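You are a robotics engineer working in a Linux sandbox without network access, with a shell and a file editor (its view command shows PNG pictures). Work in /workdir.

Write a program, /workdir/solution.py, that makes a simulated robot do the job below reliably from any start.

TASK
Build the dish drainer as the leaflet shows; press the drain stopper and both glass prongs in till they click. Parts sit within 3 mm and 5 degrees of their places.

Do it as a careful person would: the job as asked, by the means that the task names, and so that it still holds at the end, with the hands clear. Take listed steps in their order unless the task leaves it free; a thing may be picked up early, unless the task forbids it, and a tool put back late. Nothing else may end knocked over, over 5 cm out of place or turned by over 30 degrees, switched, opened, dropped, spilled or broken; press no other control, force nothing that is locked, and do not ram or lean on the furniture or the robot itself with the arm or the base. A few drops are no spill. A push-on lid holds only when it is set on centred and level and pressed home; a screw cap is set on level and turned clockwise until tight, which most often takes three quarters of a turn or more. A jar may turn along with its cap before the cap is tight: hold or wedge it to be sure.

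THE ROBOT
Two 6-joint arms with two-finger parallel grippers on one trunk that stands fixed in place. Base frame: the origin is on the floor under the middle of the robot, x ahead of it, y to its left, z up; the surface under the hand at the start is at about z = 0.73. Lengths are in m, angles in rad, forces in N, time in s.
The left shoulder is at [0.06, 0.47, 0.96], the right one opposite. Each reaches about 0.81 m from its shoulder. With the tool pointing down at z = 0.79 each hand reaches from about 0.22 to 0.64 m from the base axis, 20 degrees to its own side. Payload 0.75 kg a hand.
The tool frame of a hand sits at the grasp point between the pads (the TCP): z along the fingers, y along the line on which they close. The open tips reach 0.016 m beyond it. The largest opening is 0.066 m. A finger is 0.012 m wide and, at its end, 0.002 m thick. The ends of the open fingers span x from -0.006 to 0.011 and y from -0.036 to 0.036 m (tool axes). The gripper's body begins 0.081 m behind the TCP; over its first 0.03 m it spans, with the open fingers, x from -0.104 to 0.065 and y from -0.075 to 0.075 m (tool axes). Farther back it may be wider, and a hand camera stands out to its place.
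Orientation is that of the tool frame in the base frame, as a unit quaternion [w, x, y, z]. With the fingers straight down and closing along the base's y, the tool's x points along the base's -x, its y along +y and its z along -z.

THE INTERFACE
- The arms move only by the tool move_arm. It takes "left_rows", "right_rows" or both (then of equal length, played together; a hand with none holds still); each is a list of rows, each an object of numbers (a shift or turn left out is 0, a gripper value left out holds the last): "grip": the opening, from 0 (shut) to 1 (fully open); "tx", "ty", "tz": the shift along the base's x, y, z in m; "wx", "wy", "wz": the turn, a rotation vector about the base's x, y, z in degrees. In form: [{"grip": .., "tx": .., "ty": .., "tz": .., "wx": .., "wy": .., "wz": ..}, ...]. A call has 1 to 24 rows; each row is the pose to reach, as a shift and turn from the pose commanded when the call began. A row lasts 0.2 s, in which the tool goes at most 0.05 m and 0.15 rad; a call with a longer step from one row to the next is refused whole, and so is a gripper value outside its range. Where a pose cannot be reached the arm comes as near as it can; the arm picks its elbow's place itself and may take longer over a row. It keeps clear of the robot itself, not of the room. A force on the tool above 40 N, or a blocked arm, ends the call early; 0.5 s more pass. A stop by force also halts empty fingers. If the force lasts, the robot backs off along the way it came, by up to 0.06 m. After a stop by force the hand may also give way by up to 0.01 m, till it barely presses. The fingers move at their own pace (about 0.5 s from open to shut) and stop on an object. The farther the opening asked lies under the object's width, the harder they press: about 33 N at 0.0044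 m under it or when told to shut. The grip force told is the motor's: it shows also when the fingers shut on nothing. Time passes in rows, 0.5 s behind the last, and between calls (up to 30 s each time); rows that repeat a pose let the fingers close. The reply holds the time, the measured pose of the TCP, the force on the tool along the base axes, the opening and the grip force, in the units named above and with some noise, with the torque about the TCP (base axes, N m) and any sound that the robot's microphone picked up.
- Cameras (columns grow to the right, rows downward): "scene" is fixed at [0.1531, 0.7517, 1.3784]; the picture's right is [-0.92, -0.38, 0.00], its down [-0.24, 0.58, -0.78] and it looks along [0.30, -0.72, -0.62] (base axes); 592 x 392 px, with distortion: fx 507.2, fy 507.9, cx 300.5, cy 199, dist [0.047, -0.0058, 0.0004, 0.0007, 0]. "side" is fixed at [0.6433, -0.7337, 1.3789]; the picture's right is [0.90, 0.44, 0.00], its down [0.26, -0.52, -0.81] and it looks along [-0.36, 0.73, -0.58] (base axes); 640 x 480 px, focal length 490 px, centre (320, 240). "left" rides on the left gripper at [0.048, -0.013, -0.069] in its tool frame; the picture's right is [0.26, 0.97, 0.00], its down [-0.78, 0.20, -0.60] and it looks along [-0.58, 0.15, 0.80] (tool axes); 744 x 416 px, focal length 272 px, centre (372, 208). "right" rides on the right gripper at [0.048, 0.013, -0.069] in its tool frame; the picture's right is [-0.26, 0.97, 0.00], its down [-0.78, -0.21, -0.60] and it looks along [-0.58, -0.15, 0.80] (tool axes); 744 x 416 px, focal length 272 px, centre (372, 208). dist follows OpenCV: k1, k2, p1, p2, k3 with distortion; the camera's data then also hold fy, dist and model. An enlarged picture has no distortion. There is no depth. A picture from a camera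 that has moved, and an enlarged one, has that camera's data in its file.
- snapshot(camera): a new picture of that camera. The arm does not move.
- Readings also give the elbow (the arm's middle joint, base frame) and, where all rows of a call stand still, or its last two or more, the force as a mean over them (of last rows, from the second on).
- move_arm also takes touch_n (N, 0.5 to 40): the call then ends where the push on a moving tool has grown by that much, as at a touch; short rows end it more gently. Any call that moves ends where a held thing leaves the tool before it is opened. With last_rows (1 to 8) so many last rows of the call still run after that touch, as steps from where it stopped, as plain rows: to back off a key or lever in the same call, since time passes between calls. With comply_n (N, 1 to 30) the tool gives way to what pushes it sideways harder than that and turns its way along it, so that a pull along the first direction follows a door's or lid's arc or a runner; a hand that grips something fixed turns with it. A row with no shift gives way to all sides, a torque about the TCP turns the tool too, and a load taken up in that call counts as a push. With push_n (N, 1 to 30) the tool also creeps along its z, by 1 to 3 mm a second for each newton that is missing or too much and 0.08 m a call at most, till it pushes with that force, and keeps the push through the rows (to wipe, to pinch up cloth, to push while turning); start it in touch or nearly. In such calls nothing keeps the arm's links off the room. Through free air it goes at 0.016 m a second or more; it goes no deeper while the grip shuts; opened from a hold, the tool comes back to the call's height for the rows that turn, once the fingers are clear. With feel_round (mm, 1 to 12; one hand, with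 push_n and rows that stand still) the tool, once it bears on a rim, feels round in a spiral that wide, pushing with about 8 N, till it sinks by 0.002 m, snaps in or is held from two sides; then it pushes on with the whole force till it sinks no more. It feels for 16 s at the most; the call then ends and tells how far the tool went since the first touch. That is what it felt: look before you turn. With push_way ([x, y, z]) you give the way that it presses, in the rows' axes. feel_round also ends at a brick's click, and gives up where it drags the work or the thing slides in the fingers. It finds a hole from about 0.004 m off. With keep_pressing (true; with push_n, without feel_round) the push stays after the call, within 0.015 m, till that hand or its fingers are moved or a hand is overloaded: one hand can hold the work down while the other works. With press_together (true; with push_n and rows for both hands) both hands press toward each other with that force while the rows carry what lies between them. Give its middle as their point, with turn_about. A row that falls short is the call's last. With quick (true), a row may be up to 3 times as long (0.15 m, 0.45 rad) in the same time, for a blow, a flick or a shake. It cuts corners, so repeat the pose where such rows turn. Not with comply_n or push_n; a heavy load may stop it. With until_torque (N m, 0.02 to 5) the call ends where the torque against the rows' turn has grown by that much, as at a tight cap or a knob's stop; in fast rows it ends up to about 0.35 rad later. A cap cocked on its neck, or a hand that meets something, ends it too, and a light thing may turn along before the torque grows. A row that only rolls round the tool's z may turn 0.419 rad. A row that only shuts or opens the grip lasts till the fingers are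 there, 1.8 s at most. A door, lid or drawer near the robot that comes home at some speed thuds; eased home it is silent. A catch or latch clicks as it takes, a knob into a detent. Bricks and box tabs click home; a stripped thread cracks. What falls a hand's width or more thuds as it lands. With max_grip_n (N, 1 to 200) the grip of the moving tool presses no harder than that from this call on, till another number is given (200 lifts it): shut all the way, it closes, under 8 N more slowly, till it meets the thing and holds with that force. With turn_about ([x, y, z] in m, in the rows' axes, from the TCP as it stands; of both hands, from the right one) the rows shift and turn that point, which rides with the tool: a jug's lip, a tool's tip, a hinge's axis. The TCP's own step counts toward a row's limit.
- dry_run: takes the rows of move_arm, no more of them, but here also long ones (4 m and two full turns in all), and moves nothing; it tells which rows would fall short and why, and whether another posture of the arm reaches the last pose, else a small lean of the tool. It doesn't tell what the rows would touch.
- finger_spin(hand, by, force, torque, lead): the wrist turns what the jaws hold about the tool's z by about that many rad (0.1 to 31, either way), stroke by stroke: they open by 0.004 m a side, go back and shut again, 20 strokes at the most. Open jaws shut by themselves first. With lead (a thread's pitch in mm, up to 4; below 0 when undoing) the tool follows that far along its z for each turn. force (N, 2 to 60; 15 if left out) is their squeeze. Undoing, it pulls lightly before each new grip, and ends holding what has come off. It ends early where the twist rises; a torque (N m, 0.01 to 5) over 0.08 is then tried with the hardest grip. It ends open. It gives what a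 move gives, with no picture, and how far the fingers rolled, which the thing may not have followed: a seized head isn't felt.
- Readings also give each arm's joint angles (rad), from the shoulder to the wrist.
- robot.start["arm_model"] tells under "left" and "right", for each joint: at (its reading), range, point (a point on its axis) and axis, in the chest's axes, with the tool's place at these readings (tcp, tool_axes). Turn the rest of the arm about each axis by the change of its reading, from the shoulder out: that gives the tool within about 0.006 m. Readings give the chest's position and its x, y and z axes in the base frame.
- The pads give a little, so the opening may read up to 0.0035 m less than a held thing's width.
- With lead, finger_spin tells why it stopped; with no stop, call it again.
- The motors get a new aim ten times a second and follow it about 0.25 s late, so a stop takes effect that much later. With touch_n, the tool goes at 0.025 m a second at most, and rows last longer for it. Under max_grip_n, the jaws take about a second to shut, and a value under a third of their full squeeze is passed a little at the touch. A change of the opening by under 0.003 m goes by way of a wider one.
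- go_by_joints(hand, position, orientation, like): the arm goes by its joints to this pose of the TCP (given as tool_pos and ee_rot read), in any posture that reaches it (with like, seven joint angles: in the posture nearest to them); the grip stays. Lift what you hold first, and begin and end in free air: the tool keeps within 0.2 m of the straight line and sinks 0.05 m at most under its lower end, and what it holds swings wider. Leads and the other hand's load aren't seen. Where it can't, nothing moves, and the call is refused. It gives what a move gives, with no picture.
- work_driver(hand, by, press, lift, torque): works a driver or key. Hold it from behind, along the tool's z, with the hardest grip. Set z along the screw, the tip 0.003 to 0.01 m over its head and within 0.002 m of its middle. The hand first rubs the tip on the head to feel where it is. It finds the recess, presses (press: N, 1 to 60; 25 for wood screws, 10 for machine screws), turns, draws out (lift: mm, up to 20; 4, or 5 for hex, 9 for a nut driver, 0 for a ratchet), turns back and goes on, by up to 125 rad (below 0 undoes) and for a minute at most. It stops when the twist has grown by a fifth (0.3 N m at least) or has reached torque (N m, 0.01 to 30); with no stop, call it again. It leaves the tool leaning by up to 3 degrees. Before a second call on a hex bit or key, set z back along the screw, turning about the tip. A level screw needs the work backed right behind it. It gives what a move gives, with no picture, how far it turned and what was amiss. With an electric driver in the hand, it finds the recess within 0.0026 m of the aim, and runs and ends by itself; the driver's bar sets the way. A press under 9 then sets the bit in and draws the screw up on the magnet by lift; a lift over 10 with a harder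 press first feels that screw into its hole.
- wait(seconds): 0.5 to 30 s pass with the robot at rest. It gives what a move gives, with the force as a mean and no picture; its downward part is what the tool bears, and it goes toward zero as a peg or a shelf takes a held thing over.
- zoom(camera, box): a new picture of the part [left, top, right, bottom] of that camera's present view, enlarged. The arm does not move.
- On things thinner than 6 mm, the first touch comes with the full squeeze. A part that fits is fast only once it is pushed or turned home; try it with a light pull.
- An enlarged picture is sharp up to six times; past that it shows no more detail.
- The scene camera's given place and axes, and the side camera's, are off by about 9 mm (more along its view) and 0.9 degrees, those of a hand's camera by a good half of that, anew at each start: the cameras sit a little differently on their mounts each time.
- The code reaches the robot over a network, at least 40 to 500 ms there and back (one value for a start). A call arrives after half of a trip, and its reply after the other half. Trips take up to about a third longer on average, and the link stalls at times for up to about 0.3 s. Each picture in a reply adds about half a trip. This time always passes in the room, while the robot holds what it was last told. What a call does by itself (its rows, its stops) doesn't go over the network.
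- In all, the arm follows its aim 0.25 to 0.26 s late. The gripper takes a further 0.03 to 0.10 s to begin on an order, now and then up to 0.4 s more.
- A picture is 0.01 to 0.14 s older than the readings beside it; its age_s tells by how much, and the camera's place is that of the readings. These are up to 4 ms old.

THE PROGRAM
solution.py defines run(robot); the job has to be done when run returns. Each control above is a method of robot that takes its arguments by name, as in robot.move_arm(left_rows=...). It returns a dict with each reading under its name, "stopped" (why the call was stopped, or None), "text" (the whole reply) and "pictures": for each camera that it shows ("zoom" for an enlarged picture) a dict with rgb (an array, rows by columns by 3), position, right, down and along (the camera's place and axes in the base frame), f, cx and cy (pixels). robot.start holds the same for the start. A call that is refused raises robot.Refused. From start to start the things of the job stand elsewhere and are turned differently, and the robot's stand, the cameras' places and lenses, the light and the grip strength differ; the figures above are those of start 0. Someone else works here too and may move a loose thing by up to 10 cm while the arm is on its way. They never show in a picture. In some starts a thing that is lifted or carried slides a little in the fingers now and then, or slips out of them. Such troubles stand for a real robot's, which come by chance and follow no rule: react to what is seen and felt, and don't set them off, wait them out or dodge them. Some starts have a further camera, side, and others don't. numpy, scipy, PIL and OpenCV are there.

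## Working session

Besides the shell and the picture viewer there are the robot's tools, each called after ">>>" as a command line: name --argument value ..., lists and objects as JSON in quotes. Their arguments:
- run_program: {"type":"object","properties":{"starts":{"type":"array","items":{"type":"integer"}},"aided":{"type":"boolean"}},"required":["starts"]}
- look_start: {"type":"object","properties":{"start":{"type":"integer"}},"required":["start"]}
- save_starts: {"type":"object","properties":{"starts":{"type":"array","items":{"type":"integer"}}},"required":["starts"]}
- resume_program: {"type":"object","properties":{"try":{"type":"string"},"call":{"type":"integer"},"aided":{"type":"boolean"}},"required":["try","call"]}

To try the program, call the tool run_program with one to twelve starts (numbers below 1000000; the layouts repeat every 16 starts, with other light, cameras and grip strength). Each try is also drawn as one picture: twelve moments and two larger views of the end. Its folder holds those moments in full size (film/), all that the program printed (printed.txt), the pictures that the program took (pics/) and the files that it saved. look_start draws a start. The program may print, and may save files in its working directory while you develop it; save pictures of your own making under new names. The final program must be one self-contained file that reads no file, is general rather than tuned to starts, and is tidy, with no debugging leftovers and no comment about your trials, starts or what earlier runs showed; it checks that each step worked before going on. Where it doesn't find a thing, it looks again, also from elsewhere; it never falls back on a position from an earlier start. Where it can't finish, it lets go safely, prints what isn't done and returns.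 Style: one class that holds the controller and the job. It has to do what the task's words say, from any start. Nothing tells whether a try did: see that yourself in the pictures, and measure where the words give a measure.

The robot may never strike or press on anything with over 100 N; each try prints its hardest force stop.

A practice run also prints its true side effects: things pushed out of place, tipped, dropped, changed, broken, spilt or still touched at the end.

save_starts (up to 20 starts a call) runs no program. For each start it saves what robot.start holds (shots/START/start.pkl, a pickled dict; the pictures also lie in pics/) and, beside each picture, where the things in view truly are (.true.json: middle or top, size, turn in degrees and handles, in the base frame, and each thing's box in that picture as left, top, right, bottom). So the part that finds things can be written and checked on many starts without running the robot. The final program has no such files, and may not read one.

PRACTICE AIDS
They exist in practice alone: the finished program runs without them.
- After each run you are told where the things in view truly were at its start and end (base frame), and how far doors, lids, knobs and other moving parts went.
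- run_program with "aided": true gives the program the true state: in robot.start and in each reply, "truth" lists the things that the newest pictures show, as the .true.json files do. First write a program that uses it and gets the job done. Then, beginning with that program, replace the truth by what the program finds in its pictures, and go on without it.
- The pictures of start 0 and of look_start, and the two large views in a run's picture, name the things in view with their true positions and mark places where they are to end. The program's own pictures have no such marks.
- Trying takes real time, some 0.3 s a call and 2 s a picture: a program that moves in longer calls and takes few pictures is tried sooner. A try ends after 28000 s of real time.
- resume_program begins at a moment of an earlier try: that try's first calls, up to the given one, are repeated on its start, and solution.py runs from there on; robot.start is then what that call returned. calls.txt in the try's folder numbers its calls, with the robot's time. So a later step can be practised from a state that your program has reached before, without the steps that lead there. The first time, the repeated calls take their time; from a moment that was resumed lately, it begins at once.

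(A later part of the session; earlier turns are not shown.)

```bash
cd /workdir && ls && ls tmp | tail -30 && wc -l tmp/sol_043.py solution.py && cp tmp/sol_043.py solution.py && ls runs | tail -15
```

```text
dev
mk.sh
mont.py
pics
runs
shots
solution.py
src
start0
tmp
sol_042.py
sol_043.py
sol_044.py
sol_045.py
src_015
src_036
src_040
src_042
src_045
src_cupwip
state_014_start6_97.pkl
state_021_start26_109.pkl
state_021_start26_111.pkl
state_021_start26_97.pkl
state_021_start26_99.pkl
state_023_start27_443.pkl
state_027_start62_472.pkl
state_031_start209_12.pkl
surveys.txt
sv1.txt
sv10.png
sv13.png
sv14.png
sv15.png
sv2.txt
sv4.png
t9_after.txt
t9_before.txt
wrap_main.py
xest.pkl
  2150 tmp/sol_043.py
  2329 solution.py
  4479 total
044_start7
044_start8
044_start9
045_start452
045_start453
045_start454
045_start455
045_start456
045_start457
045_start458
045_start459
045_start460
045_start461
045_start462
045_start463
```

```bash
cd /workdir && for s in 456 458 461; do echo == $s; grep -E "TESTDROP|find cup|confirm cup|PICK|FAILED|not where|out of its" runs/045_start$s/log.txt | cut -c1-220 | tail -40; done
```

```text
== 456
24 36s find cup True [0.335 -0.344 0.729] 65 table err [0.0 -1.6 0.0] tilt 0.0/0
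24 36s PICK stopper R5/0 real 83
61 95s PICK rail L5/0 real 182
103 158s PICK rail L30/0 real 272
163 270s PICK hoop L0/0 real 449
228 361s PICK hoop L0/0 real 586
271 421s PICK hoop L0/0 real 693
313 478s PICK hoop L5/0 real 792
354 534s PICK hoop L15/0 real 892
397 590s PICK cup R5/0 real 999
399 597s   confirm cup True [1.5 0.4 -0.1][0.0 0.0 -0.2] cuh:0.74/282
401 600s   confirm cup True [-0.2 0.3 0.0][0.0 0.0 -0.2] cuh:0.67/272
410 618s TESTDROP
411 621s FAILED test drop
417 636s find cup True [0.414 -0.230 0.730] 77 table err [-0.3 -0.3 0.0] tilt 0.0/0
423 651s find cup True [0.413 -0.229 0.730] 78 table err [-0.9 1.0 0.1] tilt 0.0/0
423 651s PICK cup R5/0 real 1100
426 666s   confirm cup True [0.1 -0.7 -0.0][0.0 0.0 -0.2] cuh:0.68/298
428 668s   confirm cup True [-0.3 0.1 0.1][0.0 0.0 -0.0] cuh:0.66/274
437 687s TESTDROP
438 690s FAILED test drop
444 701s find cup True [0.432 -0.152 0.757] -45 table err [-0.2 -0.3 -0.1] tilt 88.8/90
450 718s find cup True [0.432 -0.152 0.757] -140 table err [-0.1 -0.1 0.0] tilt 89.3/90
450 718s PICK cup R50/43 real 1203
452 729s   confirm cup True [-1.1 1.2 -0.1][0.3 -0.0 0.6] cuh:0.65/172 cuh:0.65/172
454 732s   confirm cup True [0.3 -0.1 0.0][0.1 -0.3 -0.4] cuh:0.55/219 cuh:0.55/219
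489 787s PICK divider R15/0 real 1315
533 849s FAILED the cup is out of its seat
539 857s find cup True [0.443 -0.071 0.738] -87 base err [1.4 -1.2 -2.8] tilt 3.1/4
545 869s find cup True [0.442 -0.071 0.738] -88 base err [0.8 -0.9 -2.6] tilt 3.0/4
576 928s PICK cup R5/0 real 1584
579 941s   confirm cup True [0.2 0.1 -0.0][0.0 -0.0 -0.2] bah:0.69/72 hoh:0.78/30 hoh:0.61/75 hoh:0.59/103 hoh:0.67/104 rah:0.77/156 cuh:0.27/285 cuh:0.42/282 rah:0.80/156 hoh:0.69/103 hoh:0.61/103 hoh:0.60/73 hoh:0.78/3
581 943s   confirm cup True [0.0 -0.1 -0.0][0.0 -0.0 0.0] bah:0.64/31 hoh:0.61/81 hoh:0.61/106 rah:0.84/154 cuh:0.26/264 cuh:0.34/259 rah:0.84/151 hoh:0.63/107 hoh:0.59/81 bah:0.56/34 cuh:0.26/273 bah:0.58/32
584 948s FAILED the cup is not where it was
590 959s find cup True [0.434 -0.072 0.739] -87 base err [9.9 -0.4 -4.0] tilt 6.6/8
596 974s find cup True [0.430 -0.070 0.740] -86 base err [9.6 0.7 -2.6] tilt 6.7/8
596 974s PICK cup R15/0 real 1649
602 998s   confirm cup True [6.3 2.2 -0.1][0.0 0.0 0.6] bah:0.69/199 hoh:0.75/76 hoh:0.72/91 hoh:0.74/99 hoh:0.77/90 hoh:0.59/123 rah:0.77/87 rah:0.74/231 sth:0.79/142 cuh:0.47/239 cuh:0.49/239
604 1000s   confirm cup True [-0.1 -0.6 0.1][-0.0 -0.0 -0.0] bah:0.76/151 hoh:0.50/15 hoh:0.46/27 hoh:0.71/67 hoh:0.73/68 hoh:0.61/107 rah:0.72/80 rah:0.76/224 sth:0.57/154 cuh:0.42/296 cuh:0.46/296 sth:0.54/154 rah:0.75
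== 458
367 546s PICK hoop L25/0 real 840
409 604s PICK cup R30/0 real 940
412 613s   confirm cup True [-0.0 1.3 -0.1][0.0 -0.0 0.1] cuh:0.73/281
414 615s   confirm cup True [0.9 0.2 -0.1][0.0 0.0 0.2] cuh:0.62/303 cuh:0.62/303
420 625s FAILED the cup slipped out of the fingers
426 638s find cup True [0.444 -0.344 0.730] 43 table err [-0.1 0.1 0.4] tilt 0.0/0
431 650s find cup True [0.444 -0.343 0.730] 43 table err [0.0 0.7 0.4] tilt 0.0/0
431 650s PICK cup R30/0 real 1013
434 662s   confirm cup True [-1.5 0.7 0.0][-0.0 -0.0 0.3] cuh:0.68/306
436 664s   confirm cup True [0.4 -0.1 -0.0][0.0 0.0 -0.0] cuh:0.63/296 cuh:0.63/296
445 685s TESTDROP
446 689s FAILED test drop
452 701s find cup True [0.520 -0.266 0.730] 81 table err [1.5 -0.5 0.4] tilt 0.0/0
458 716s find cup True [0.518 -0.265 0.730] 81 table err [-0.4 0.2 0.4] tilt 0.0/0
458 716s PICK cup R25/0 real 1106
460 725s   confirm cup True [1.0 -0.1 0.1][0.0 0.0 0.1] cuh:0.63/217 cuh:0.63/217
462 727s   confirm cup True [-0.5 0.4 0.0][0.0 0.0 0.1] cuh:0.61/170 cuh:0.61/170
471 747s TESTDROP
472 750s FAILED test drop
478 760s find cup True [0.602 -0.194 0.751] 85 table err [-0.5 -0.8 -0.4] tilt 51.1/52
484 773s find cup True [0.602 -0.195 0.752] 85 table err [-0.8 -0.7 -0.0] tilt 51.1/52
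501 808s PICK cup R5/24 real 1245
503 817s   confirm cup False [-1.3 4.0 -3.3][0.1 1.3 -0.1] cuh:0.47/218 cuh:0.47/218
506 822s FAILED the cup is not where it was
512 832s find cup True [0.603 -0.195 0.752] -95 table err [-0.8 -1.9 0.3] tilt 50.8/52
518 846s find cup True [0.602 -0.195 0.752] 85 table err [-0.8 -1.5 -0.0] tilt 51.1/52
518 846s PICK cup R15/12 real 1298
520 857s   confirm cup True [-1.0 2.9 -2.3][0.1 1.1 -1.0] cuh:0.50/264 cuh:0.50/264
522 860s   confirm cup False [1.6 -0.3 3.2][-0.2 -1.2 -0.2] cuh:0.50/318 cuh:0.43/317
525 865s FAILED the cup is not where it was
530 871s find cup True [0.603 -0.194 0.752] 84 table err [-1.4 -0.9 0.3] tilt 50.8/51
535 882s find cup True [0.603 -0.194 0.751] -96 table err [-1.3 -1.1 0.2] tilt 50.7/51
535 882s PICK cup R10/24 real 1355
537 893s   confirm cup False [0.7 3.6 -3.4][-0.1 -0.9 -0.1] cuh:0.47/197 cuh:0.47/197
540 898s FAILED the cup is not where it was
546 906s find cup True [0.603 -0.194 0.751] 84 table err [-1.3 -0.9 0.4] tilt 50.8/51
551 920s find cup True [0.603 -0.194 0.751] -96 table err [-1.4 -1.1 0.2] tilt 50.5/51
569 961s PICK cup R10/24 real 1464
573 975s   confirm cup True [-1.9 0.7 -0.1][0.0 1.6 0.9] cuh:0.50/277 cuh:0.49/277
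575 977s   confirm cup True [2.6 0.1 0.5][-0.2 -2.0 -0.9] cuh:0.57/322 cuh:0.57/323
== 461
24 39s find cup True [0.602 -0.420 0.730] 105 table err [3.3 -0.5 0.0] tilt 0.0/0
24 39s PICK stopper R0/0 real 85
62 100s PICK rail R25/0 real 184
107 175s PICK rail R20/0 real 288
186 324s PICK hoop L5/0 real 518
247 406s PICK hoop L15/0 real 661
293 473s FAILED the hoop is not home
293 473s PICK hoop L15/0 real 777
320 506s PICK hoop L25/0 real 844
368 569s PICK hoop L30/19 real 957
418 640s PICK hoop L30/10 real 1093
508 797s PICK cup R5/0 real 1358
510 804s   confirm cup True [0.9 1.0 0.0][0.0 0.0 0.0] cuh:0.70/297
512 806s   confirm cup True [-0.3 -0.3 0.1][0.0 0.0 -0.0] cuh:0.66/275 cuh:0.66/275
520 819s TESTDROP
521 821s FAILED test drop
527 832s find cup True [0.537 -0.511 0.755] 119 table err [3.8 -0.6 -0.7] tilt 88.6/90
536 862s find cup True [0.549 -0.596 0.760] 20 table err [1.4 2.8 3.0] tilt 89.3/90
536 862s PICK cup R40/42 real 1447
538 871s   confirm cup False [0.0 0.0 0.0][0.0 0.0 0.0] cuh:0.29/259 cuh:0.28/270
541 876s FAILED the cup is not where it was
548 893s find cup True [0.549 -0.598 0.756] 16 table err [2.4 0.6 -0.5] tilt 89.5/90
555 913s find cup True [0.537 -0.512 0.756] 87 table err [3.8 -1.7 1.1] tilt 87.4/90
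555 913s PICK cup R50/43 real 1520
557 924s   confirm cup False [-0.6 2.6 -0.1][0.7 -0.4 0.0] cuh:0.49/173 cuh:0.49/171
560 929s FAILED the cup is not where it was
566 942s find cup True [0.548 -0.598 0.759] -1 table err [0.0 0.6 0.4] tilt 92.0/90
575 972s find cup False cuh:0.07/203 cuh:0.13/153 cuh:0.07/146 cuh:0.14/79 cuh:0.14/125 cuh:0.11/100 bah:0.74/154 rah:0.81/18 rah:0.74/27 sth:0.82/50 prh:0.87/113 prh:0.76/156
581 989s find cup True [0.548 -0.599 0.757] 4 table err [0.5 0.3 -0.6] tilt 90.6/90
590 1019s find cup False cuh:0.07/206 cuh:0.05/129 cuh:0.09/142 cuh:0.04/102 cuh:0.08/184 cuh:0.11/45 bah:0.76/159 hoh:0.23/13 rah:0.74/36 rah:0.72/52 sth:0.81/48 prh:0.86/103
596 1037s find cup True [0.540 -0.511 0.755] -52 table err [5.0 -1.0 0.1] tilt 87.8/90
605 1068s find cup False cuh:0.07/202 cuh:0.06/132 cuh:0.10/134 cuh:0.08/80 cuh:0.12/175 cuh:0.10/47 bah:0.76/161 hoh:0.35/14 rah:0.78/35 rah:0.74/49 sth:0.82/49 prh:0.87/102
611 1086s find cup True [0.540 -0.513 0.756] -61 table err [5.0 -3.0 3.0] tilt 84.9/90
620 1116s find cup True [0.550 -0.598 0.760] 174 table err [2.4 0.6 2.8] tilt 91.1/90
620 1116s PICK cup R50/43 real 1743
622 1125s   confirm cup False [0.0 0.0 0.0][0.0 0.0 0.0] cuh:0.20/207 cuh:0.18/219
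625 1130s FAILED the cup is not where it was
631 1144s find cup True [0.550 -0.599 0.756] 18 table err [3.1 0.1 0.4] tilt 89.6/90
640 1174s find cup True [0.550 -0.597 0.760] -171 table err [2.2 2.3 3.6] tilt 90.0/90
```

```bash
cd /workdir && diff -ru tmp/src_042 src | grep -v '^Only' | cut -c1-200
```

```text
diff -ru tmp/src_042/a_geo.py src/a_geo.py
--- tmp/src_042/a_geo.py	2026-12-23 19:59:52.515022692 +0000
+++ src/a_geo.py	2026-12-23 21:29:10.031954944 +0000
@@ -332,7 +332,16 @@
     pieces = [lathe([(None, 0), (6, 0)] + bead(6, 3.5, 90, 0.8) + [(3.5, 3), (None, 3)],
                     ['white'] * 2 + ['rim'] * 6 + ['inner', 'inner', '~inner'], half=(22, 36), n=4)]
     pieces += [block(3, 1.5, 3, 85, ['~inner', 'inner', 'white'], (x, y, 0)) for x in (-22.5, 22.5) for y in (-4, 4)]
-    return mesh(pieces)
+    return mesh(pieces + cup_slots((-16, -8, 0, 8, 16)))
+
+
+def cup_slots(places):
+    return [block(1.5, 0.1, 9.4, 41.2, 'hole', (x, y, 0)) for x in places for y in (-42, 42)]
+
+
+def cup_hull():
+    """The cup's outside alone, for a quick search."""
+    return mesh([block(27, 41, 0, 90, 'white')] + cup_slots([0]))
 
 
 def prong_mesh():
@@ -383,14 +392,15 @@
 ROUND = ('stopper', 'prong')
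 TOP_HEAVY = ('cup', 'divider', 'prong')
 # The paint by which a part that has fallen over is spotted.
-TELLTALE = {'stopper': 'orange', 'rail': 'wood', 'hoop': 'green', 'divider': 'green', 'prong': 'green'}
+TELLTALE = {'stopper': 'orange', 'rail': 'wood', 'hoop': 'green', 'cup': 'white', 'divider': 'green', 'prong': 'green'}
 
 # Ways to hold each part, the best first: height of the pads, their largest shift along the part,
 # width between them, opening on approach (all mm), heading and largest tilt (degrees).
+# A cup that lies on its side can only be pinched by a narrow wall.
 HOLDS = {'stopper': [(20.5, 0, 14, 36, 0, 15), (22, 0, 14, 36, 0, 40)],
          'rail': [(14, 60, 24, 38, 0, 35)],
          'hoop': [(98.5, 19, 12, 24, 90, 70)],
-         'cup': [(78, 24, 56, 66, 90, 45)],
+         'cup': [(78, 24, 56, 66, 90, 45), *[(95, 0, 2.5, 16, 0, 50, 0, 0, -16, y) for y in (-40.75, 40.75)]],
          'divider': [(99, 12, 4, 24, 0, 50), (96, 0, 49, 64, 90, 20)],
          'prong': [(104.5, 0, 16, 34, 0, 45)]}
 # The same for taking a part from its side, with the hand's turn from upright (tilt, lean) and how far the pads
@@ -399,6 +409,7 @@
               'rail': [(11, 60, 22, 38, 0, 30, 0, 90, 3)],
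               'hoop': [(95, 19, 14, 30, 90, 45, 0, 90, 3),
                        *[(height, 0, 6, 22, 0, 30, 90, 0, 3.5, 55) for height in (62, 30)]],
+              'cup': [(36, 0, 56, 66, 90, 45, 120, 0, 26)],
               'divider': [*[(height, 0, 49, 64, 90, 45, 90, 0, 6) for height in (45, 18, 72)],
                           (45, 0, 4, 24, 0, 45, 90, 0, 17)],
               'prong': [(height, 0, 14, 28, 0, 45, 90, 0, 3) for height in (60, 25, 82)]}
@@ -420,8 +431,8 @@
         pads = np.array([0, beside, height]) + shift * attitude(heading, 0)[:, 0]
         tool = frame(pads * MM, attitude(heading, tilt + side * turn, side * lean))
         # A part that is held off its middle swings this far if the grip gives.
-        swing = np.arctan2(abs(shift) + beside, abs(height - model.middle[2] / MM))
-        cost = 0.25 * (tilt / min(most, 55)) ** 2 + 0.4 * swing + 0.22 * rank + (not upright)
+        swing = np.arctan2(abs(shift) + abs(beside), abs(height - model.middle[2] / MM))
+        cost = 0.25 * (tilt / min(most, 55)) ** 2 + 0.4 * swing + 0.22 * rank + (not upright) + 2 * (width < 3)
         yield tool @ frame(-PAD - [0, 0, short * MM]), width * MM, opening * MM, cost, upright
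 
 
diff -ru tmp/src_042/b_vis.py src/b_vis.py
--- tmp/src_042/b_vis.py	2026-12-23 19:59:52.515083662 +0000
+++ src/b_vis.py	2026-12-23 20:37:43.956109462 +0000
@@ -122,18 +122,21 @@
 
 
 # The paints that show in each layer of colour_layers.
-LAYERS = [['wood'], ['green'], ['orange'], ['tray', 'floor', 'inner'], ['rim']]
+LAYERS = [['wood'], ['green'], ['orange'], ['tray', 'floor', 'inner'], ['rim'], ['white']]
 CELL = 0.004
 GRID = np.stack(np.meshgrid(np.arange(0.12, 0.85, CELL), np.arange(-0.68, 0.68, CELL), indexing='ij'), -1)
 
 
 def colour_layers(view, hidden):
-    """How far each pixel is wooden, green, orange, dark, or on a thin bright line, and if it shows."""
+    """How far each pixel is wooden, green, orange, dark, on a thin bright line or white, and if it shows."""
     L = np.log(cv2.GaussianBlur(view.image, (0, 0), 0.8) + 6)
     shown = L[~hidden][::7]
     grey = shown[np.ptp(shown, axis=1) < 0.4]
     grey = grey if len(grey) > 100 else shown
-    L = L - np.median(grey[grey.mean(1) >= np.percentile(grey.mean(1), 60)], 0)
+    bright = grey[grey.mean(1) >= np.percentile(grey.mean(1), 60)]
+    # White is told from the table, the bluest of the bright greys, by being a little warmer.
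+    warmth = cv2.GaussianBlur(L[..., 1] - L[..., 2], (0, 0), 1.2) - np.percentile(bright[:, 1] - bright[:, 2], 12)
+    L = L - np.median(bright, 0)
     red, yellow = L[..., 0] - L[..., 1], L[..., 1] - L[..., 2]
     ridge = cv2.morphologyEx(L.mean(2), cv2.MORPH_TOPHAT, np.ones((7, 7)))
 
@@ -144,7 +147,8 @@
               above(yellow, 0.2, 0.4) * above(-red, 0.15, 0.3),
               above(yellow, 0.2, 0.4) * above(red, 0.42, 0.55),
               above(-L.mean(2), 0.1, 0.6) * above(-yellow, -0.3, -0.18),
-              cv2.dilate(above(ridge, 0.06, 0.2) * above(L.mean(2), -0.4, -0.2), np.ones((3, 3))), np.ones_like(red)]
+              cv2.dilate(above(ridge, 0.06, 0.2) * above(L.mean(2), -0.4, -0.2), np.ones((3, 3))),
+              above(warmth, 0.03, 0.05) * above(-warmth, -0.13, -0.1) * above(L.mean(2), -1.2, -0.9), np.ones_like(red)]
     return (np.stack(layers, -1) * ~hidden[..., None]).astype('f4')
 
 
diff -ru tmp/src_042/c_est.py src/c_est.py
--- tmp/src_042/c_est.py	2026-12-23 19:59:52.515189192 +0000
+++ src/c_est.py	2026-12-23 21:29:10.030358783 +0000
@@ -296,21 +296,21 @@
             total = total + cv2.remap(self.layers_of(view), project(view, X).astype('f4'), None, cv2.INTER_LINEAR)
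         return total[..., :-1] / np.maximum(total[..., -1:], 0.7)
 
+    def at_leaflet(self, places):
+        return np.abs(places - self.first_place[:2, 3] - [0.35, 0]).max(-1) <= 0.21
+
     def open_cells(self, near):
         """The cells to search: those near a point, if one is given, but for the ones under the leaflet."""
         cells = np.ones(GRID.shape[:2], bool) if near is None else norm(GRID - near[:2]) < 0.16
-        if self.first_place is not None:
-            cells &= np.abs(GRID - self.first_place[:2, 3] - [0.35, 0]).max(2) > 0.21
-        return cells
-
-    def candidates(self, thing, views, near, on=None):
-        """Poses on the table or on another thing, best first, at which the colours suit a standing thing."""
-        height = 2 * on.mesh.half[2] if on else 0
-        self.put(thing, self.table, flat(z=height), np.zeros(6))
+        return cells if self.first_place is None else cells & ~self.at_leaflet(GRID)
+
+    def candidates(self, thing, views, near):
+        """Poses on the table, best first, at which the colours other than white suit a standing thing."""
+        self.put(thing, self.table, np.eye(4), np.zeros(6))
         patches = {}
         for member in self.family(thing):
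             corners = carry(inverse(self.pose(self.table)) @ self.pose(member), member.mesh.V)[member.mesh.F]
-            for index, paints in enumerate(LAYERS):
+            for index, paints in enumerate(LAYERS[:-1]):
                 if set(paints) & set(member.mesh.paint):
                     patches.setdefault(index, []).extend(corners[np.isin(member.mesh.paint, paints)])
         thing.parent = None
@@ -325,12 +325,12 @@
                 scores[k] *= 0.1 + np.maximum(footprint_score(layer, carry(flat(yaw=yaw), patch)[..., :2]), 0)
         best = scores.max(0) ** (1 / len(patches)) - 0.1
         best[~self.open_cells(near) | (GRID[..., 0] < NEAREST_EDGE + thing.mesh.half[:2].min())] = 0
-        for T, half in [self.box(known) for known in self.located() if known.parent is self.table and known is not on]:
+        for T, half in [self.box(known) for known in self.located() if known.parent is self.table]:
             best[box_distance(np.dstack([GRID, np.full(best.shape, T[2, 3])]), (T, half)) < 8 * MM] = 0
         found = []
         while len(found) < 4 and best.max() > max(0.08, 0.5 * found[0][0] if found else 0):
             cell = np.unravel_index(best.argmax(), best.shape)
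-            found.append((best[cell], flat(*GRID[cell], height, yaws[scores[(slice(None), *cell)].argmax()])))
+            found.append((best[cell], flat(*GRID[cell], 0, yaws[scores[(slice(None), *cell)].argmax()])))
             best[norm(GRID - GRID[cell]) < 0.7 * thing.mesh.half.max() + 0.01] = 0
         return found
 
@@ -353,11 +353,6 @@
         sd = self.slide_sd(np.eye(4), shift, min(shift / thing.mesh.half.max(), 8 * DEG))
         return [self.trial(thing, views, self.table, rel, sd, score) for score, rel in guesses]
 
-    def askew_trials(self, part, views, near):
-        """Trials of a part that has landed more or less upright on the base."""
-        return [self.trial(part, views, self.table, rel, [6 * MM, 6 * MM, 4 * MM] + [6 * DEG] * 3, score)
-                for score, rel in self.candidates(part, views, near, on=self.base)]
-
     def clues(self, view, paint):
         """A view's edge layers and the layer of a paint, saying nothing where known things of that paint are."""
         layers = self.layers_of(view)
@@ -383,27 +378,37 @@
             poses, scores = poses[order], scores[order]
         return poses, scores
 
+    def first_guesses(self, part, spots, score):
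+        """Random poses on some spots. The cup lies about level, and its outline is found before the side it is on."""
+        if part.kind != 'cup':
+            turns = Rotation.from_quat(self.random.normal(size=(len(spots), 4))).as_matrix()
+            return np.array([frame(*guess) for guess in zip(spots, turns)])
+        sides = np.array([frame(R=R) for R in Rotation.create_group('O').as_matrix()])
+        level = [flat(x, y, *self.random.uniform((TABLE + 0.025, 0), (TABLE + 0.065, np.pi))) for x, y, _ in spots]
+        outlines = self.climb(level @ self.random.choice(sides, len(level)), score)[0]
+        return (outlines[:, None] @ sides).reshape(-1, 4, 4)
+
     def fallen_trials(self, part, views, near):
         """Trials of a part that may lie any way up, beginning with random poses on spots of its colour."""
         self.fit_all(views, self.located())
         paint = TELLTALE[part.kind]
-        outline = outline_of(part.mesh, paint)
+        outline = outline_of(cup_hull() if part.kind == 'cup' else part.mesh, paint)
         sights = [(view, self.clues(view, paint), inverse(self.pose(view.camera, view))) for view in views]
-        cells = GRID[self.open_cells(near)]
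-        spots = np.vstack([np.c_[cells, np.full(len(cells), TABLE + z)] for z in np.arange(0.003, 0.15, 0.006)])
+        # Higher up, the leaflet and the wall behind a spot would pass for the white cup.
+        cells, top = GRID[self.open_cells(near)], 0.05 if part.kind == 'cup' else 0.15
+        spots = np.vstack([np.c_[cells, np.full(len(cells), TABLE + z)] for z in np.arange(0.003, top, 0.006)])
         colour = sum(clues[(*pixel_of(view, carry(W, spots)), 8)] - 0.3 for view, clues, W in sights)
         if colour.max(initial=0) < 0.5:
             return []
 
         def score(poses):
             sunk = np.maximum(TABLE - 4 * MM - carry(poses, outline.points[::4])[..., 2].min(1), 0)
-            # A rail looks the same upside down.
-            inverted = (part.kind == 'rail') & (poses[:, 2, 2] < -0.1)
-            return sum(likeness(view, clues, outline, W @ poses) for view, clues, W in sights) - 30 * sunk - inverted
+            # A rail looks the same upside down, and the leaflet's panels look like the cup.
+            barred = {'rail': poses[:, 2, 2] < -0.1, 'cup': self.at_leaflet(poses[:, :2, 3])}.get(part.kind, 0)
+            return sum(likeness(view, clues, outline, W @ poses) for view, clues, W in sights) - 30 * sunk - barred
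 
         spots = self.random.choice(spots[colour > 0.7 * colour.max()], 4000)
-        turns = Rotation.from_quat(self.random.normal(size=(len(spots), 4))).as_matrix()
-        poses, scores = self.climb(np.array([frame(*guess) for guess in zip(spots, turns)]), score)
+        poses, scores = self.climb(self.first_guesses(part, spots, score), score)
         sd = [2 * MM] * 3 + [min(2 * MM / part.mesh.half.max(), 6 * DEG)] * 3
         return [self.trial(part, views, self.table, inverse(self.pose(self.table)) @ T @ frame(-outline.middle), sd,
                            0.5 * score / len(views)) for T, score in zip(poses, scores)]
@@ -429,8 +434,8 @@
         rounds = [self.seated_trials(thing, views, near)]
         if not thing.stocked:
             rounds.append(self.standing_trials(thing, views, near))
-        if thing.handled and thing is not self.base:
-            rounds.append((self.fallen_trials if thing.kind in TELLTALE else self.askew_trials)(thing, views, near))
+        if thing.handled and thing.kind in TELLTALE:
+            rounds.append(self.fallen_trials(thing, views, near))
         best, thing.rel = None, last_seen
         for trials in rounds:
             least = best.support + 0.04 if best else 0.45
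```

```bash
cd /workdir && for s in 452 453 454 455 457 459 460 462 463; do echo == $s; grep -E "TESTDROP|find cup|confirm cup|PICK cup|FAILED" runs/045_start$s/log.txt | cut -c1-130 | tail -26; done; echo; echo 042; grep -h "confirm cup" runs/042_start*/log.txt | grep -oE "cuh:[0-9.]+" | sort | uniq -c | head -30
```

```text
== 452
24 34s find cup True [0.481 -0.204 0.729] 73 table err [0.7 0.1 0.0] tilt 0.0/0
420 588s PICK cup R25/0 real 958
422 595s   confirm cup True [1.8 -0.8 -0.1][0.0 -0.0 -0.3] cuh:0.76/226
424 597s   confirm cup True [-0.4 0.3 0.1][0.0 0.0 -0.1] cuh:0.68/191
433 613s TESTDROP
434 615s FAILED test drop
440 625s find cup True [0.499 -0.133 0.730] 82 table err [-0.3 0.5 0.2] tilt 0.0/0
446 639s find cup True [0.498 -0.134 0.730] 82 table err [-1.1 -0.1 0.2] tilt 0.0/0
446 639s PICK cup R25/0 real 1044
450 658s   confirm cup True [0.7 -0.5 -0.0][-0.0 -0.0 -0.2] cuh:0.77/232
452 660s   confirm cup True [-0.3 -0.1 0.0][0.0 0.0 0.2] cuh:0.71/190
460 672s TESTDROP
461 674s FAILED test drop
467 683s find cup True [0.505 -0.185 0.757] -126 table err [-1.3 -1.9 0.3] tilt 88.6/90
474 703s find cup True [0.505 -0.186 0.757] 28 table err [-1.4 -1.9 0.3] tilt 89.4/90
474 703s PICK cup R45/42 real 1131
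477 721s   confirm cup False [1.4 -0.0 0.1][-0.0 -0.5 -1.6] cuh:0.50/217 cuh:0.50/217
480 726s FAILED the cup is not where it was
485 732s find cup True [0.506 -0.188 0.755] 75 table err [-2.0 -4.4 1.7] tilt 85.7/90
491 749s find cup True [0.505 -0.185 0.757] 34 table err [-1.3 -2.0 0.3] tilt 89.6/90
491 749s PICK cup R50/43 real 1194
493 760s   confirm cup True [0.1 -0.1 0.0][0.1 -0.3 -0.2] cuh:0.60/164 cuh:0.60/164
495 762s   confirm cup True [-0.3 -0.6 0.1][-0.0 -0.1 -0.0] cuh:0.63/157 cuh:0.63/157
== 453
24 35s find cup True [0.295 -0.417 0.730] 102 table err [1.2 -1.9 0.0] tilt 0.0/0
394 563s PICK cup R5/0 real 971
396 569s   confirm cup True [0.7 0.6 0.1][0.0 0.0 0.0] cuh:0.69/235
398 571s   confirm cup True [0.3 -0.1 0.1][0.0 0.0 -0.2] cuh:0.60/282 cuh:0.60/283
407 588s TESTDROP
408 592s FAILED test drop
414 605s find cup True [0.332 -0.385 0.731] 99 table err [2.5 -0.1 -0.4] tilt 0.0/0
420 622s find cup True [0.333 -0.384 0.731] 99 table err [3.1 0.3 -0.4] tilt 0.0/0
420 622s PICK cup R0/0 real 1065
423 635s   confirm cup True [-0.2 0.1 0.0][0.0 0.0 0.1] cuh:0.65/263 cuh:0.65/263
425 637s   confirm cup True [0.7 -0.2 0.1][0.0 0.0 -0.1] cuh:0.65/298 cuh:0.65/298
434 656s TESTDROP
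435 658s FAILED test drop
441 671s find cup True [0.361 -0.355 0.731] 97 table err [2.8 -1.1 -0.3] tilt 0.0/0
447 686s find cup True [0.362 -0.355 0.731] 97 table err [3.8 -0.5 -0.3] tilt 0.0/0
447 686s PICK cup R0/0 real 1157
449 696s   confirm cup True [-0.2 0.1 0.0][0.0 0.0 -0.1] cuh:0.67/259
451 698s   confirm cup True [0.3 0.2 0.0][0.0 0.0 -0.2] cuh:0.62/279 cuh:0.62/279
== 454
24 36s find cup True [0.307 -0.380 0.729] 8 table err [1.7 -1.8 0.0] tilt 0.0/0
384 577s PICK cup R5/0 real 972
386 581s   confirm cup True [2.0 2.4 -0.0][0.0 0.0 -0.2] cuh:0.67/257
388 584s   confirm cup True [-0.7 0.7 0.1][-0.0 0.0 -0.2] cuh:0.67/283
397 602s TESTDROP
398 605s FAILED test drop
404 617s find cup True [0.335 -0.343 0.730] -5 table err [4.7 -0.1 0.2] tilt 0.0/0
410 633s find cup True [0.334 -0.343 0.730] -5 table err [3.1 0.4 0.2] tilt 0.0/0
410 633s PICK cup R5/0 real 1061
413 649s   confirm cup True [0.3 0.0 0.0][-0.0 0.0 0.2] cuh:0.64/258 cuh:0.64/258
415 652s   confirm cup True [-0.4 0.1 0.1][-0.0 0.0 -0.1] cuh:0.62/286 cuh:0.62/286
423 666s TESTDROP
424 669s FAILED test drop
430 683s find cup True [0.351 -0.240 0.730] 104 table err [3.2 -0.1 0.2] tilt 0.0/0
436 698s find cup True [0.350 -0.239 0.730] 104 table err [2.2 1.2 0.2] tilt 0.0/0
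436 698s PICK cup R0/0 real 1152
438 709s   confirm cup True [0.1 -0.4 -0.0][0.0 -0.0 -0.0] cuh:0.65/284 cuh:0.65/285
440 711s   confirm cup True [-0.2 0.4 0.1][0.0 0.0 -0.1] cuh:0.65/285 cuh:0.65/285
== 455
24 31s find cup True [0.293 -0.235 0.730] 4 table err [-2.3 2.6 -0.0] tilt 0.0/0
421 528s PICK cup R5/0 real 898
424 536s   confirm cup True [2.0 0.4 0.0][0.0 0.0 0.2] cuh:0.72/236
426 538s   confirm cup True [0.4 -0.1 0.1][0.0 -0.0 0.0] cuh:0.70/276
434 552s TESTDROP
435 554s FAILED test drop
441 566s find cup True [0.400 -0.147 0.747] 141 table err [-1.0 -0.3 0.3] tilt 11.8/11
447 582s find cup True [0.400 -0.147 0.747] 141 table err [-1.3 0.0 0.1] tilt 11.6/11
447 582s PICK cup R0/0 real 982
449 592s   confirm cup True [-0.2 -0.2 -0.2][0.1 -0.1 -0.2] cuh:0.70/293
451 594s   confirm cup True [0.4 -0.0 0.0][-0.1 -0.1 -0.0] cuh:0.63/306 cuh:0.63/306
459 605s TESTDROP
460 607s FAILED test drop
466 615s find cup True [0.413 -0.142 0.747] 129 table err [-1.8 0.4 1.2] tilt 11.0/11
473 633s find cup True [0.413 -0.142 0.746] 129 table err [-1.7 0.5 0.2] tilt 10.7/11
473 633s PICK cup R0/0 real 1070
475 643s   confirm cup True [0.0 -0.2 -0.2][0.0 -0.1 0.1] cuh:0.68/288
477 645s   confirm cup True [0.3 0.2 0.0][-0.0 -0.1 -0.1] cuh:0.61/305 cuh:0.61/305
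== 457
24 32s find cup True [0.451 -0.297 0.730] 12 table err [1.0 -0.4 -0.0] tilt 0.0/0
395 532s PICK cup R5/0 real 913
397 536s   confirm cup True [1.2 1.2 -0.0][-0.0 0.0 -0.2] cuh:0.62/241 cuh:0.62/241
399 537s   confirm cup True [0.0 -0.2 0.1][-0.0 0.0 0.0] cuh:0.58/294 cuh:0.58/294
405 546s FAILED the cup slipped out of the fingers
412 564s find cup True [0.450 -0.296 0.731] 12 table err [-2.1 0.9 -0.0] tilt 0.0/0
418 576s find cup True [0.450 -0.296 0.731] 12 table err [-2.5 0.8 -0.0] tilt 0.0/0
418 576s PICK cup R5/0 real 980
421 587s   confirm cup True [-0.1 -0.0 0.0][0.0 0.0 0.1] cuh:0.60/249 cuh:0.60/249
423 589s   confirm cup True [0.1 -0.2 0.1][0.0 0.0 0.1] cuh:0.60/289 cuh:0.60/289
432 608s TESTDROP
433 610s FAILED test drop
439 622s find cup True [0.449 -0.238 0.757] -115 table err [-0.1 -0.3 -0.3] tilt 88.8/90
445 638s find cup True [0.449 -0.239 0.757] 96 table err [0.1 -1.2 0.2] tilt 88.2/90
445 638s PICK cup R50/43 real 1077
447 648s   confirm cup True [-1.4 -0.1 0.1][0.0 0.2 1.2] cuh:0.52/234 cuh:0.52/236
449 650s   confirm cup True [0.4 -0.8 0.0][0.1 -0.0 -0.4] cuh:0.53/181 cuh:0.53/181
== 459
24 30s find cup True [0.418 -0.211 0.729] 20 table err [-0.4 0.2 -0.0] tilt 0.0/0
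402 518s PICK cup R25/0 real 862
404 521s   confirm cup True [1.6 1.7 -0.1][-0.0 0.0 -0.4] cuh:0.77/233
406 523s   confirm cup True [-0.5 -0.5 0.1][-0.0 0.0 0.2] cuh:0.73/188
415 539s TESTDROP
416 542s FAILED test drop
422 551s find cup True [0.400 -0.253 0.729] 24 table err [-1.0 -0.6 0.1] tilt 0.0/0
428 565s find cup True [0.400 -0.253 0.729] 23 table err [-0.8 0.1 0.1] tilt 0.0/0
428 565s PICK cup R25/0 real 941
431 576s   confirm cup True [0.8 1.1 0.1][-0.0 0.0 0.1] cuh:0.72/227
433 578s   confirm cup True [-0.0 -0.3 0.1][-0.0 0.0 0.1] cuh:0.72/196
442 596s TESTDROP
443 598s FAILED test drop
449 607s find cup True [0.486 -0.206 0.752] 127 table err [0.9 0.2 -0.3] tilt 58.0/59
455 622s find cup True [0.485 -0.206 0.753] 128 table err [0.8 -0.3 0.9] tilt 58.1/59
473 656s PICK cup R15/24 real 1092
476 669s   confirm cup False [-0.6 -2.2 1.9][-0.2 0.2 1.7] cuh:0.49/273 cuh:0.49/273
479 673s FAILED the cup is not where it was
486 694s find cup True [0.486 -0.206 0.753] -53 table err [1.2 -0.5 1.0] tilt 58.0/59
492 710s find cup True [0.486 -0.206 0.753] -51 table err [0.8 -0.6 1.1] tilt 58.0/59
492 710s PICK cup R10/24 real 1172
494 722s   confirm cup True [0.4 -0.1 0.1][0.4 -0.2 0.1] cuh:0.57/283 cuh:0.57/284
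496 724s   confirm cup True [-0.3 0.1 -0.2][-0.0 0.2 0.3] cuh:0.50/317 cuh:0.50/317
508 748s FAILED the cup is not seen in the hand
547 785s FAILED stopped in row 3 (right hand): the force on the tool passed its limit at 40 N (the readings are from after the sto
582 831s FAILED the divider rack is not where it was
== 460
24 30s find cup True [0.424 -0.315 0.730] 85 table err [-2.8 0.3 -0.0] tilt 0.0/0
456 584s PICK cup R0/0 real 1027
458 589s   confirm cup True [0.7 0.8 -0.1][-0.0 0.0 0.1] cuh:0.66/303 cuh:0.66/303
460 591s   confirm cup True [0.2 0.2 0.0][0.0 0.0 0.0] cuh:0.68/271
468 603s TESTDROP
469 604s FAILED test drop
475 614s find cup True [0.431 -0.290 0.759] 86 table err [-3.7 -1.8 -0.0] tilt 82.4/83
482 629s find cup True [0.431 -0.290 0.759] -94 table err [-3.5 -1.6 0.2] tilt 82.4/83
482 629s PICK cup R25/41 real 1104
486 649s   confirm cup True [-0.5 0.2 0.2][0.5 -0.1 0.8] cuh:0.50/190 cuh:0.55/186
488 651s   confirm cup True [0.0 -0.8 0.3][0.2 -0.3 -0.1] cuh:0.60/141 cuh:0.60/141
== 462
24 32s find cup True [0.533 -0.489 0.729] 138 table err [0.4 -2.7 -0.0] tilt 0.0/0
472 685s PICK cup R0/0 real 1152
474 690s   confirm cup True [0.1 1.6 0.1][-0.0 0.0 0.1] cuh:0.67/301
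476 692s   confirm cup True [-0.1 0.3 0.1][-0.0 0.0 -0.2] cuh:0.68/275
485 708s TESTDROP
486 711s FAILED test drop
492 721s find cup True [0.589 -0.453 0.755] -143 table err [0.6 -3.7 -0.7] tilt 89.2/90
500 746s find cup True [0.587 -0.452 0.757] 10 table err [-0.5 -2.7 0.5] tilt 89.9/90
516 775s PICK cup R50/43 real 1290
518 780s   confirm cup True [-1.0 0.2 -0.0][0.0 -0.0 0.3] cuh:0.63/192 cuh:0.63/192
520 782s   confirm cup True [0.2 -0.1 0.0][-0.1 -0.2 -0.1] cuh:0.66/219 cuh:0.66/219
535 812s   confirm cup True [0.2 1.4 -0.5][1.0 0.2 -0.3]
537 814s   confirm cup True [-0.3 -0.3 -0.6][-0.0 0.1 -0.2]
555 848s   confirm cup True [0.5 -0.7 -0.2][-1.0 0.5 -0.0]
557 850s   confirm cup True [-0.1 0.3 0.2][0.2 0.0 -0.1]
== 463
24 32s find cup True [0.301 -0.148 0.731] 119 table err [1.0 -1.3 -0.0] tilt 0.0/0
120 172s FAILED the base is not where it was
386 513s PICK cup R15/0 real 891
389 522s   confirm cup True [1.8 1.2 -0.0][-0.0 0.0 -0.2] cuh:0.78/263
391 524s   confirm cup True [-0.2 -0.4 0.2][-0.0 0.0 -0.2] cuh:0.72/242
399 537s TESTDROP
400 539s FAILED test drop
406 549s find cup True [0.439 -0.048 0.750] 122 table err [1.8 1.2 -0.4] tilt 12.4/12
412 562s find cup True [0.439 -0.048 0.750] 122 table err [1.6 1.2 -0.2] tilt 12.3/12
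412 562s PICK cup R25/0 real 968
415 574s   confirm cup True [0.1 -0.4 0.0][-0.4 0.0 -0.5] cuh:0.65/245 cuh:0.65/245
417 576s   confirm cup True [0.0 -0.4 0.1][0.0 0.0 -0.0] cuh:0.59/219 cuh:0.59/219
426 589s TESTDROP
427 590s FAILED test drop
433 600s find cup True [0.450 -0.029 0.739] -80 base err [2.6 0.6 -0.1] tilt 0.7/0
439 611s find cup True [0.451 -0.030 0.740] -80 base err [2.7 0.2 0.2] tilt 0.3/0
439 611s PICK cup R15/0 real 1051
443 627s   confirm cup True [0.1 -0.0 -0.1][0.0 -0.0 -0.3] bah:0.84/50 hoh:0.51/66 hoh:0.75/84 hoh:0.71/113 rah:0.79/135 cuh:0.75/
445 629s   confirm cup True [0.1 -0.3 -0.0][0.0 -0.0 -0.0] bah:0.87/49 hoh:0.67/20 hoh:0.66/89 hoh:0.74/113 rah:0.81/131 cuh:0.74/

042
      2 cuh:0.57
      2 cuh:0.58
      2 cuh:0.59
      2 cuh:0.61
      3 cuh:0.64
      3 cuh:0.65
      5 cuh:0.66
      1 cuh:0.67
      2 cuh:0.68
      1 cuh:0.69
      1 cuh:0.70
      1 cuh:0.71
      1 cuh:0.72
      1 cuh:0.74
      1 cuh:0.75
      1 cuh:0.77
      3 cuh:0.78
```

```bash
cd /workdir && grep -n "def confirm" -A42 src/*.py | cut -c1-170; grep -n "not where it was" -B22 -A6 src/*.py | cut -c1-170
```

```text
src/f_job.py:82:    def confirm(self, thing, views, shift):
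src/f_job.py-83-        """Measures a thing again, allowing for a small shift of what it stands on. Raises where it is not there."""
src/f_job.py-84-        root = self.root(thing)
src/f_job.py-85-        if self.is_held(root):
src/f_job.py-86-            return self.measure_held(root.parent, views)
src/f_job.py-87-        self.loosen(root.slot, self.slide_sd(self.pose(root), shift, min(shift / root.mesh.half.max(), 3 * DEG)))
src/f_job.py-88-        support = self.fit_both_ways(views, self.family(root))
src/f_job.py-89-        strayed = thing is not root and self.fit_all(views, [thing]) < 0.3 and self.fit_all(views, [root]) > 0.5
src/f_job.py-90-        if strayed or support < 0.5:
src/f_job.py-91-            missing = thing if strayed else root
src/f_job.py-92-            self.lose(missing)
src/f_job.py-93-            raise RuntimeError('the %s is not where it was' % missing.kind)
src/f_job.py-94-
src/f_job.py-95-    def loosen_in_hand(self, arm, sd):
src/f_job.py-96-        """Adds uncertainty to a held part's place, in mm and degrees about the pads."""
src/f_job.py-97-        self.loosen(arm.held.slot, sd * np.repeat([MM, DEG], 3), about=inverse(self.in_hand(arm)) @ frame(PAD))
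src/f_job.py-98-
src/f_job.py-99-    def measure_held(self, arm, views):
src/f_job.py-100-        """Measures how a part sits in the fingers, allowing for more of a slip where that fits clearly better."""
src/f_job.py-101-        before, best = (self.x, self.P), None
src/f_job.py-102-        for sd in ([1.5, 0.1, 1.5, 0.2, 1.5, 0.2], [4, 1, 4, 3, 8, 2], [7, 1.5, 7, 4, 17, 3]):
src/f_job.py-103-            self.x, self.P = map(np.copy, before)
src/f_job.py-104-            self.loosen_in_hand(arm, sd)
src/f_job.py-105-            support = self.fit_both_ways(views, [arm.held])
src/f_job.py-106-            if support > (best.support + 0.08 if best else 0.42):
src/f_job.py-107-                best = Record(support=support, x=self.x, P=self.P)
src/f_job.py-108-            if support > 0.6:
src/f_job.py-109-                break
src/f_job.py-110-        if not best:
src/f_job.py-111-            raise RuntimeError('the %s is not seen in the hand' % arm.held.kind)
src/f_job.py-112-        self.x, self.P = best.x, best.P
src/f_job.py-113-
src/f_job.py-114-    def barely_held(self, arm):
src/f_job.py-115-        """Whether the held part has slid down to the very tips of the fingers."""
src/f_job.py-116-        return box_distance(carry(self.pose(arm), [PAD])[0], self.box(arm.held)) > 4.5 * MM
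src/f_job.py-117-
src/f_job.py-118-    # ------------------------------------------------------------ taking
src/f_job.py-119-
src/f_job.py-120-    def grasp(self, arm, thing, tool, opening, width):
src/f_job.py-121-        """From just short of a tool pose given in a thing's axes, goes there by sight and shuts the fingers."""
src/f_job.py-122-        def short_of(distance):
src/f_job.py-123-            return self.pose(thing) @ tool @ frame((0, 0, -distance))
src/f_job.py-124-
src/f_job.py-71-
src/f_job.py-72-    def missing(self):
src/f_job.py-73-        return [thing for thing in self.things if not thing.parent]
src/f_job.py-74-
src/f_job.py-75-    def wanted(self):
src/f_job.py-76-        """The things to be searched for before the job can go on."""
src/f_job.py-77-        missing = self.missing()
src/f_job.py-78-        urgent = [thing for thing in missing if thing is self.base or thing.lost_at is not None]
src/f_job.py-79-        lacking = [seat.kind for seat in self.waiting()[:1] if not self.supply(seat.kind)]
src/f_job.py-80-        return urgent or [thing for thing in missing if any(member.kind in lacking for member in self.family(thing))]
src/f_job.py-81-
src/f_job.py-82-    def confirm(self, thing, views, shift):
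src/f_job.py-83-        """Measures a thing again, allowing for a small shift of what it stands on. Raises where it is not there."""
src/f_job.py-84-        root = self.root(thing)
src/f_job.py-85-        if self.is_held(root):
src/f_job.py-86-            return self.measure_held(root.parent, views)
src/f_job.py-87-        self.loosen(root.slot, self.slide_sd(self.pose(root), shift, min(shift / root.mesh.half.max(), 3 * DEG)))
src/f_job.py-88-        support = self.fit_both_ways(views, self.family(root))
src/f_job.py-89-        strayed = thing is not root and self.fit_all(views, [thing]) < 0.3 and self.fit_all(views, [root]) > 0.5
src/f_job.py-90-        if strayed or support < 0.5:
src/f_job.py-91-            missing = thing if strayed else root
src/f_job.py-92-            self.lose(missing)
src/f_job.py:93:            raise RuntimeError('the %s is not where it was' % missing.kind)
src/f_job.py-94-
src/f_job.py-95-    def loosen_in_hand(self, arm, sd):
src/f_job.py-96-        """Adds uncertainty to a held part's place, in mm and degrees about the pads."""
src/f_job.py-97-        self.loosen(arm.held.slot, sd * np.repeat([MM, DEG], 3), about=inverse(self.in_hand(arm)) @ frame(PAD))
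src/f_job.py-98-
src/f_job.py-99-    def measure_held(self, arm, views):
```

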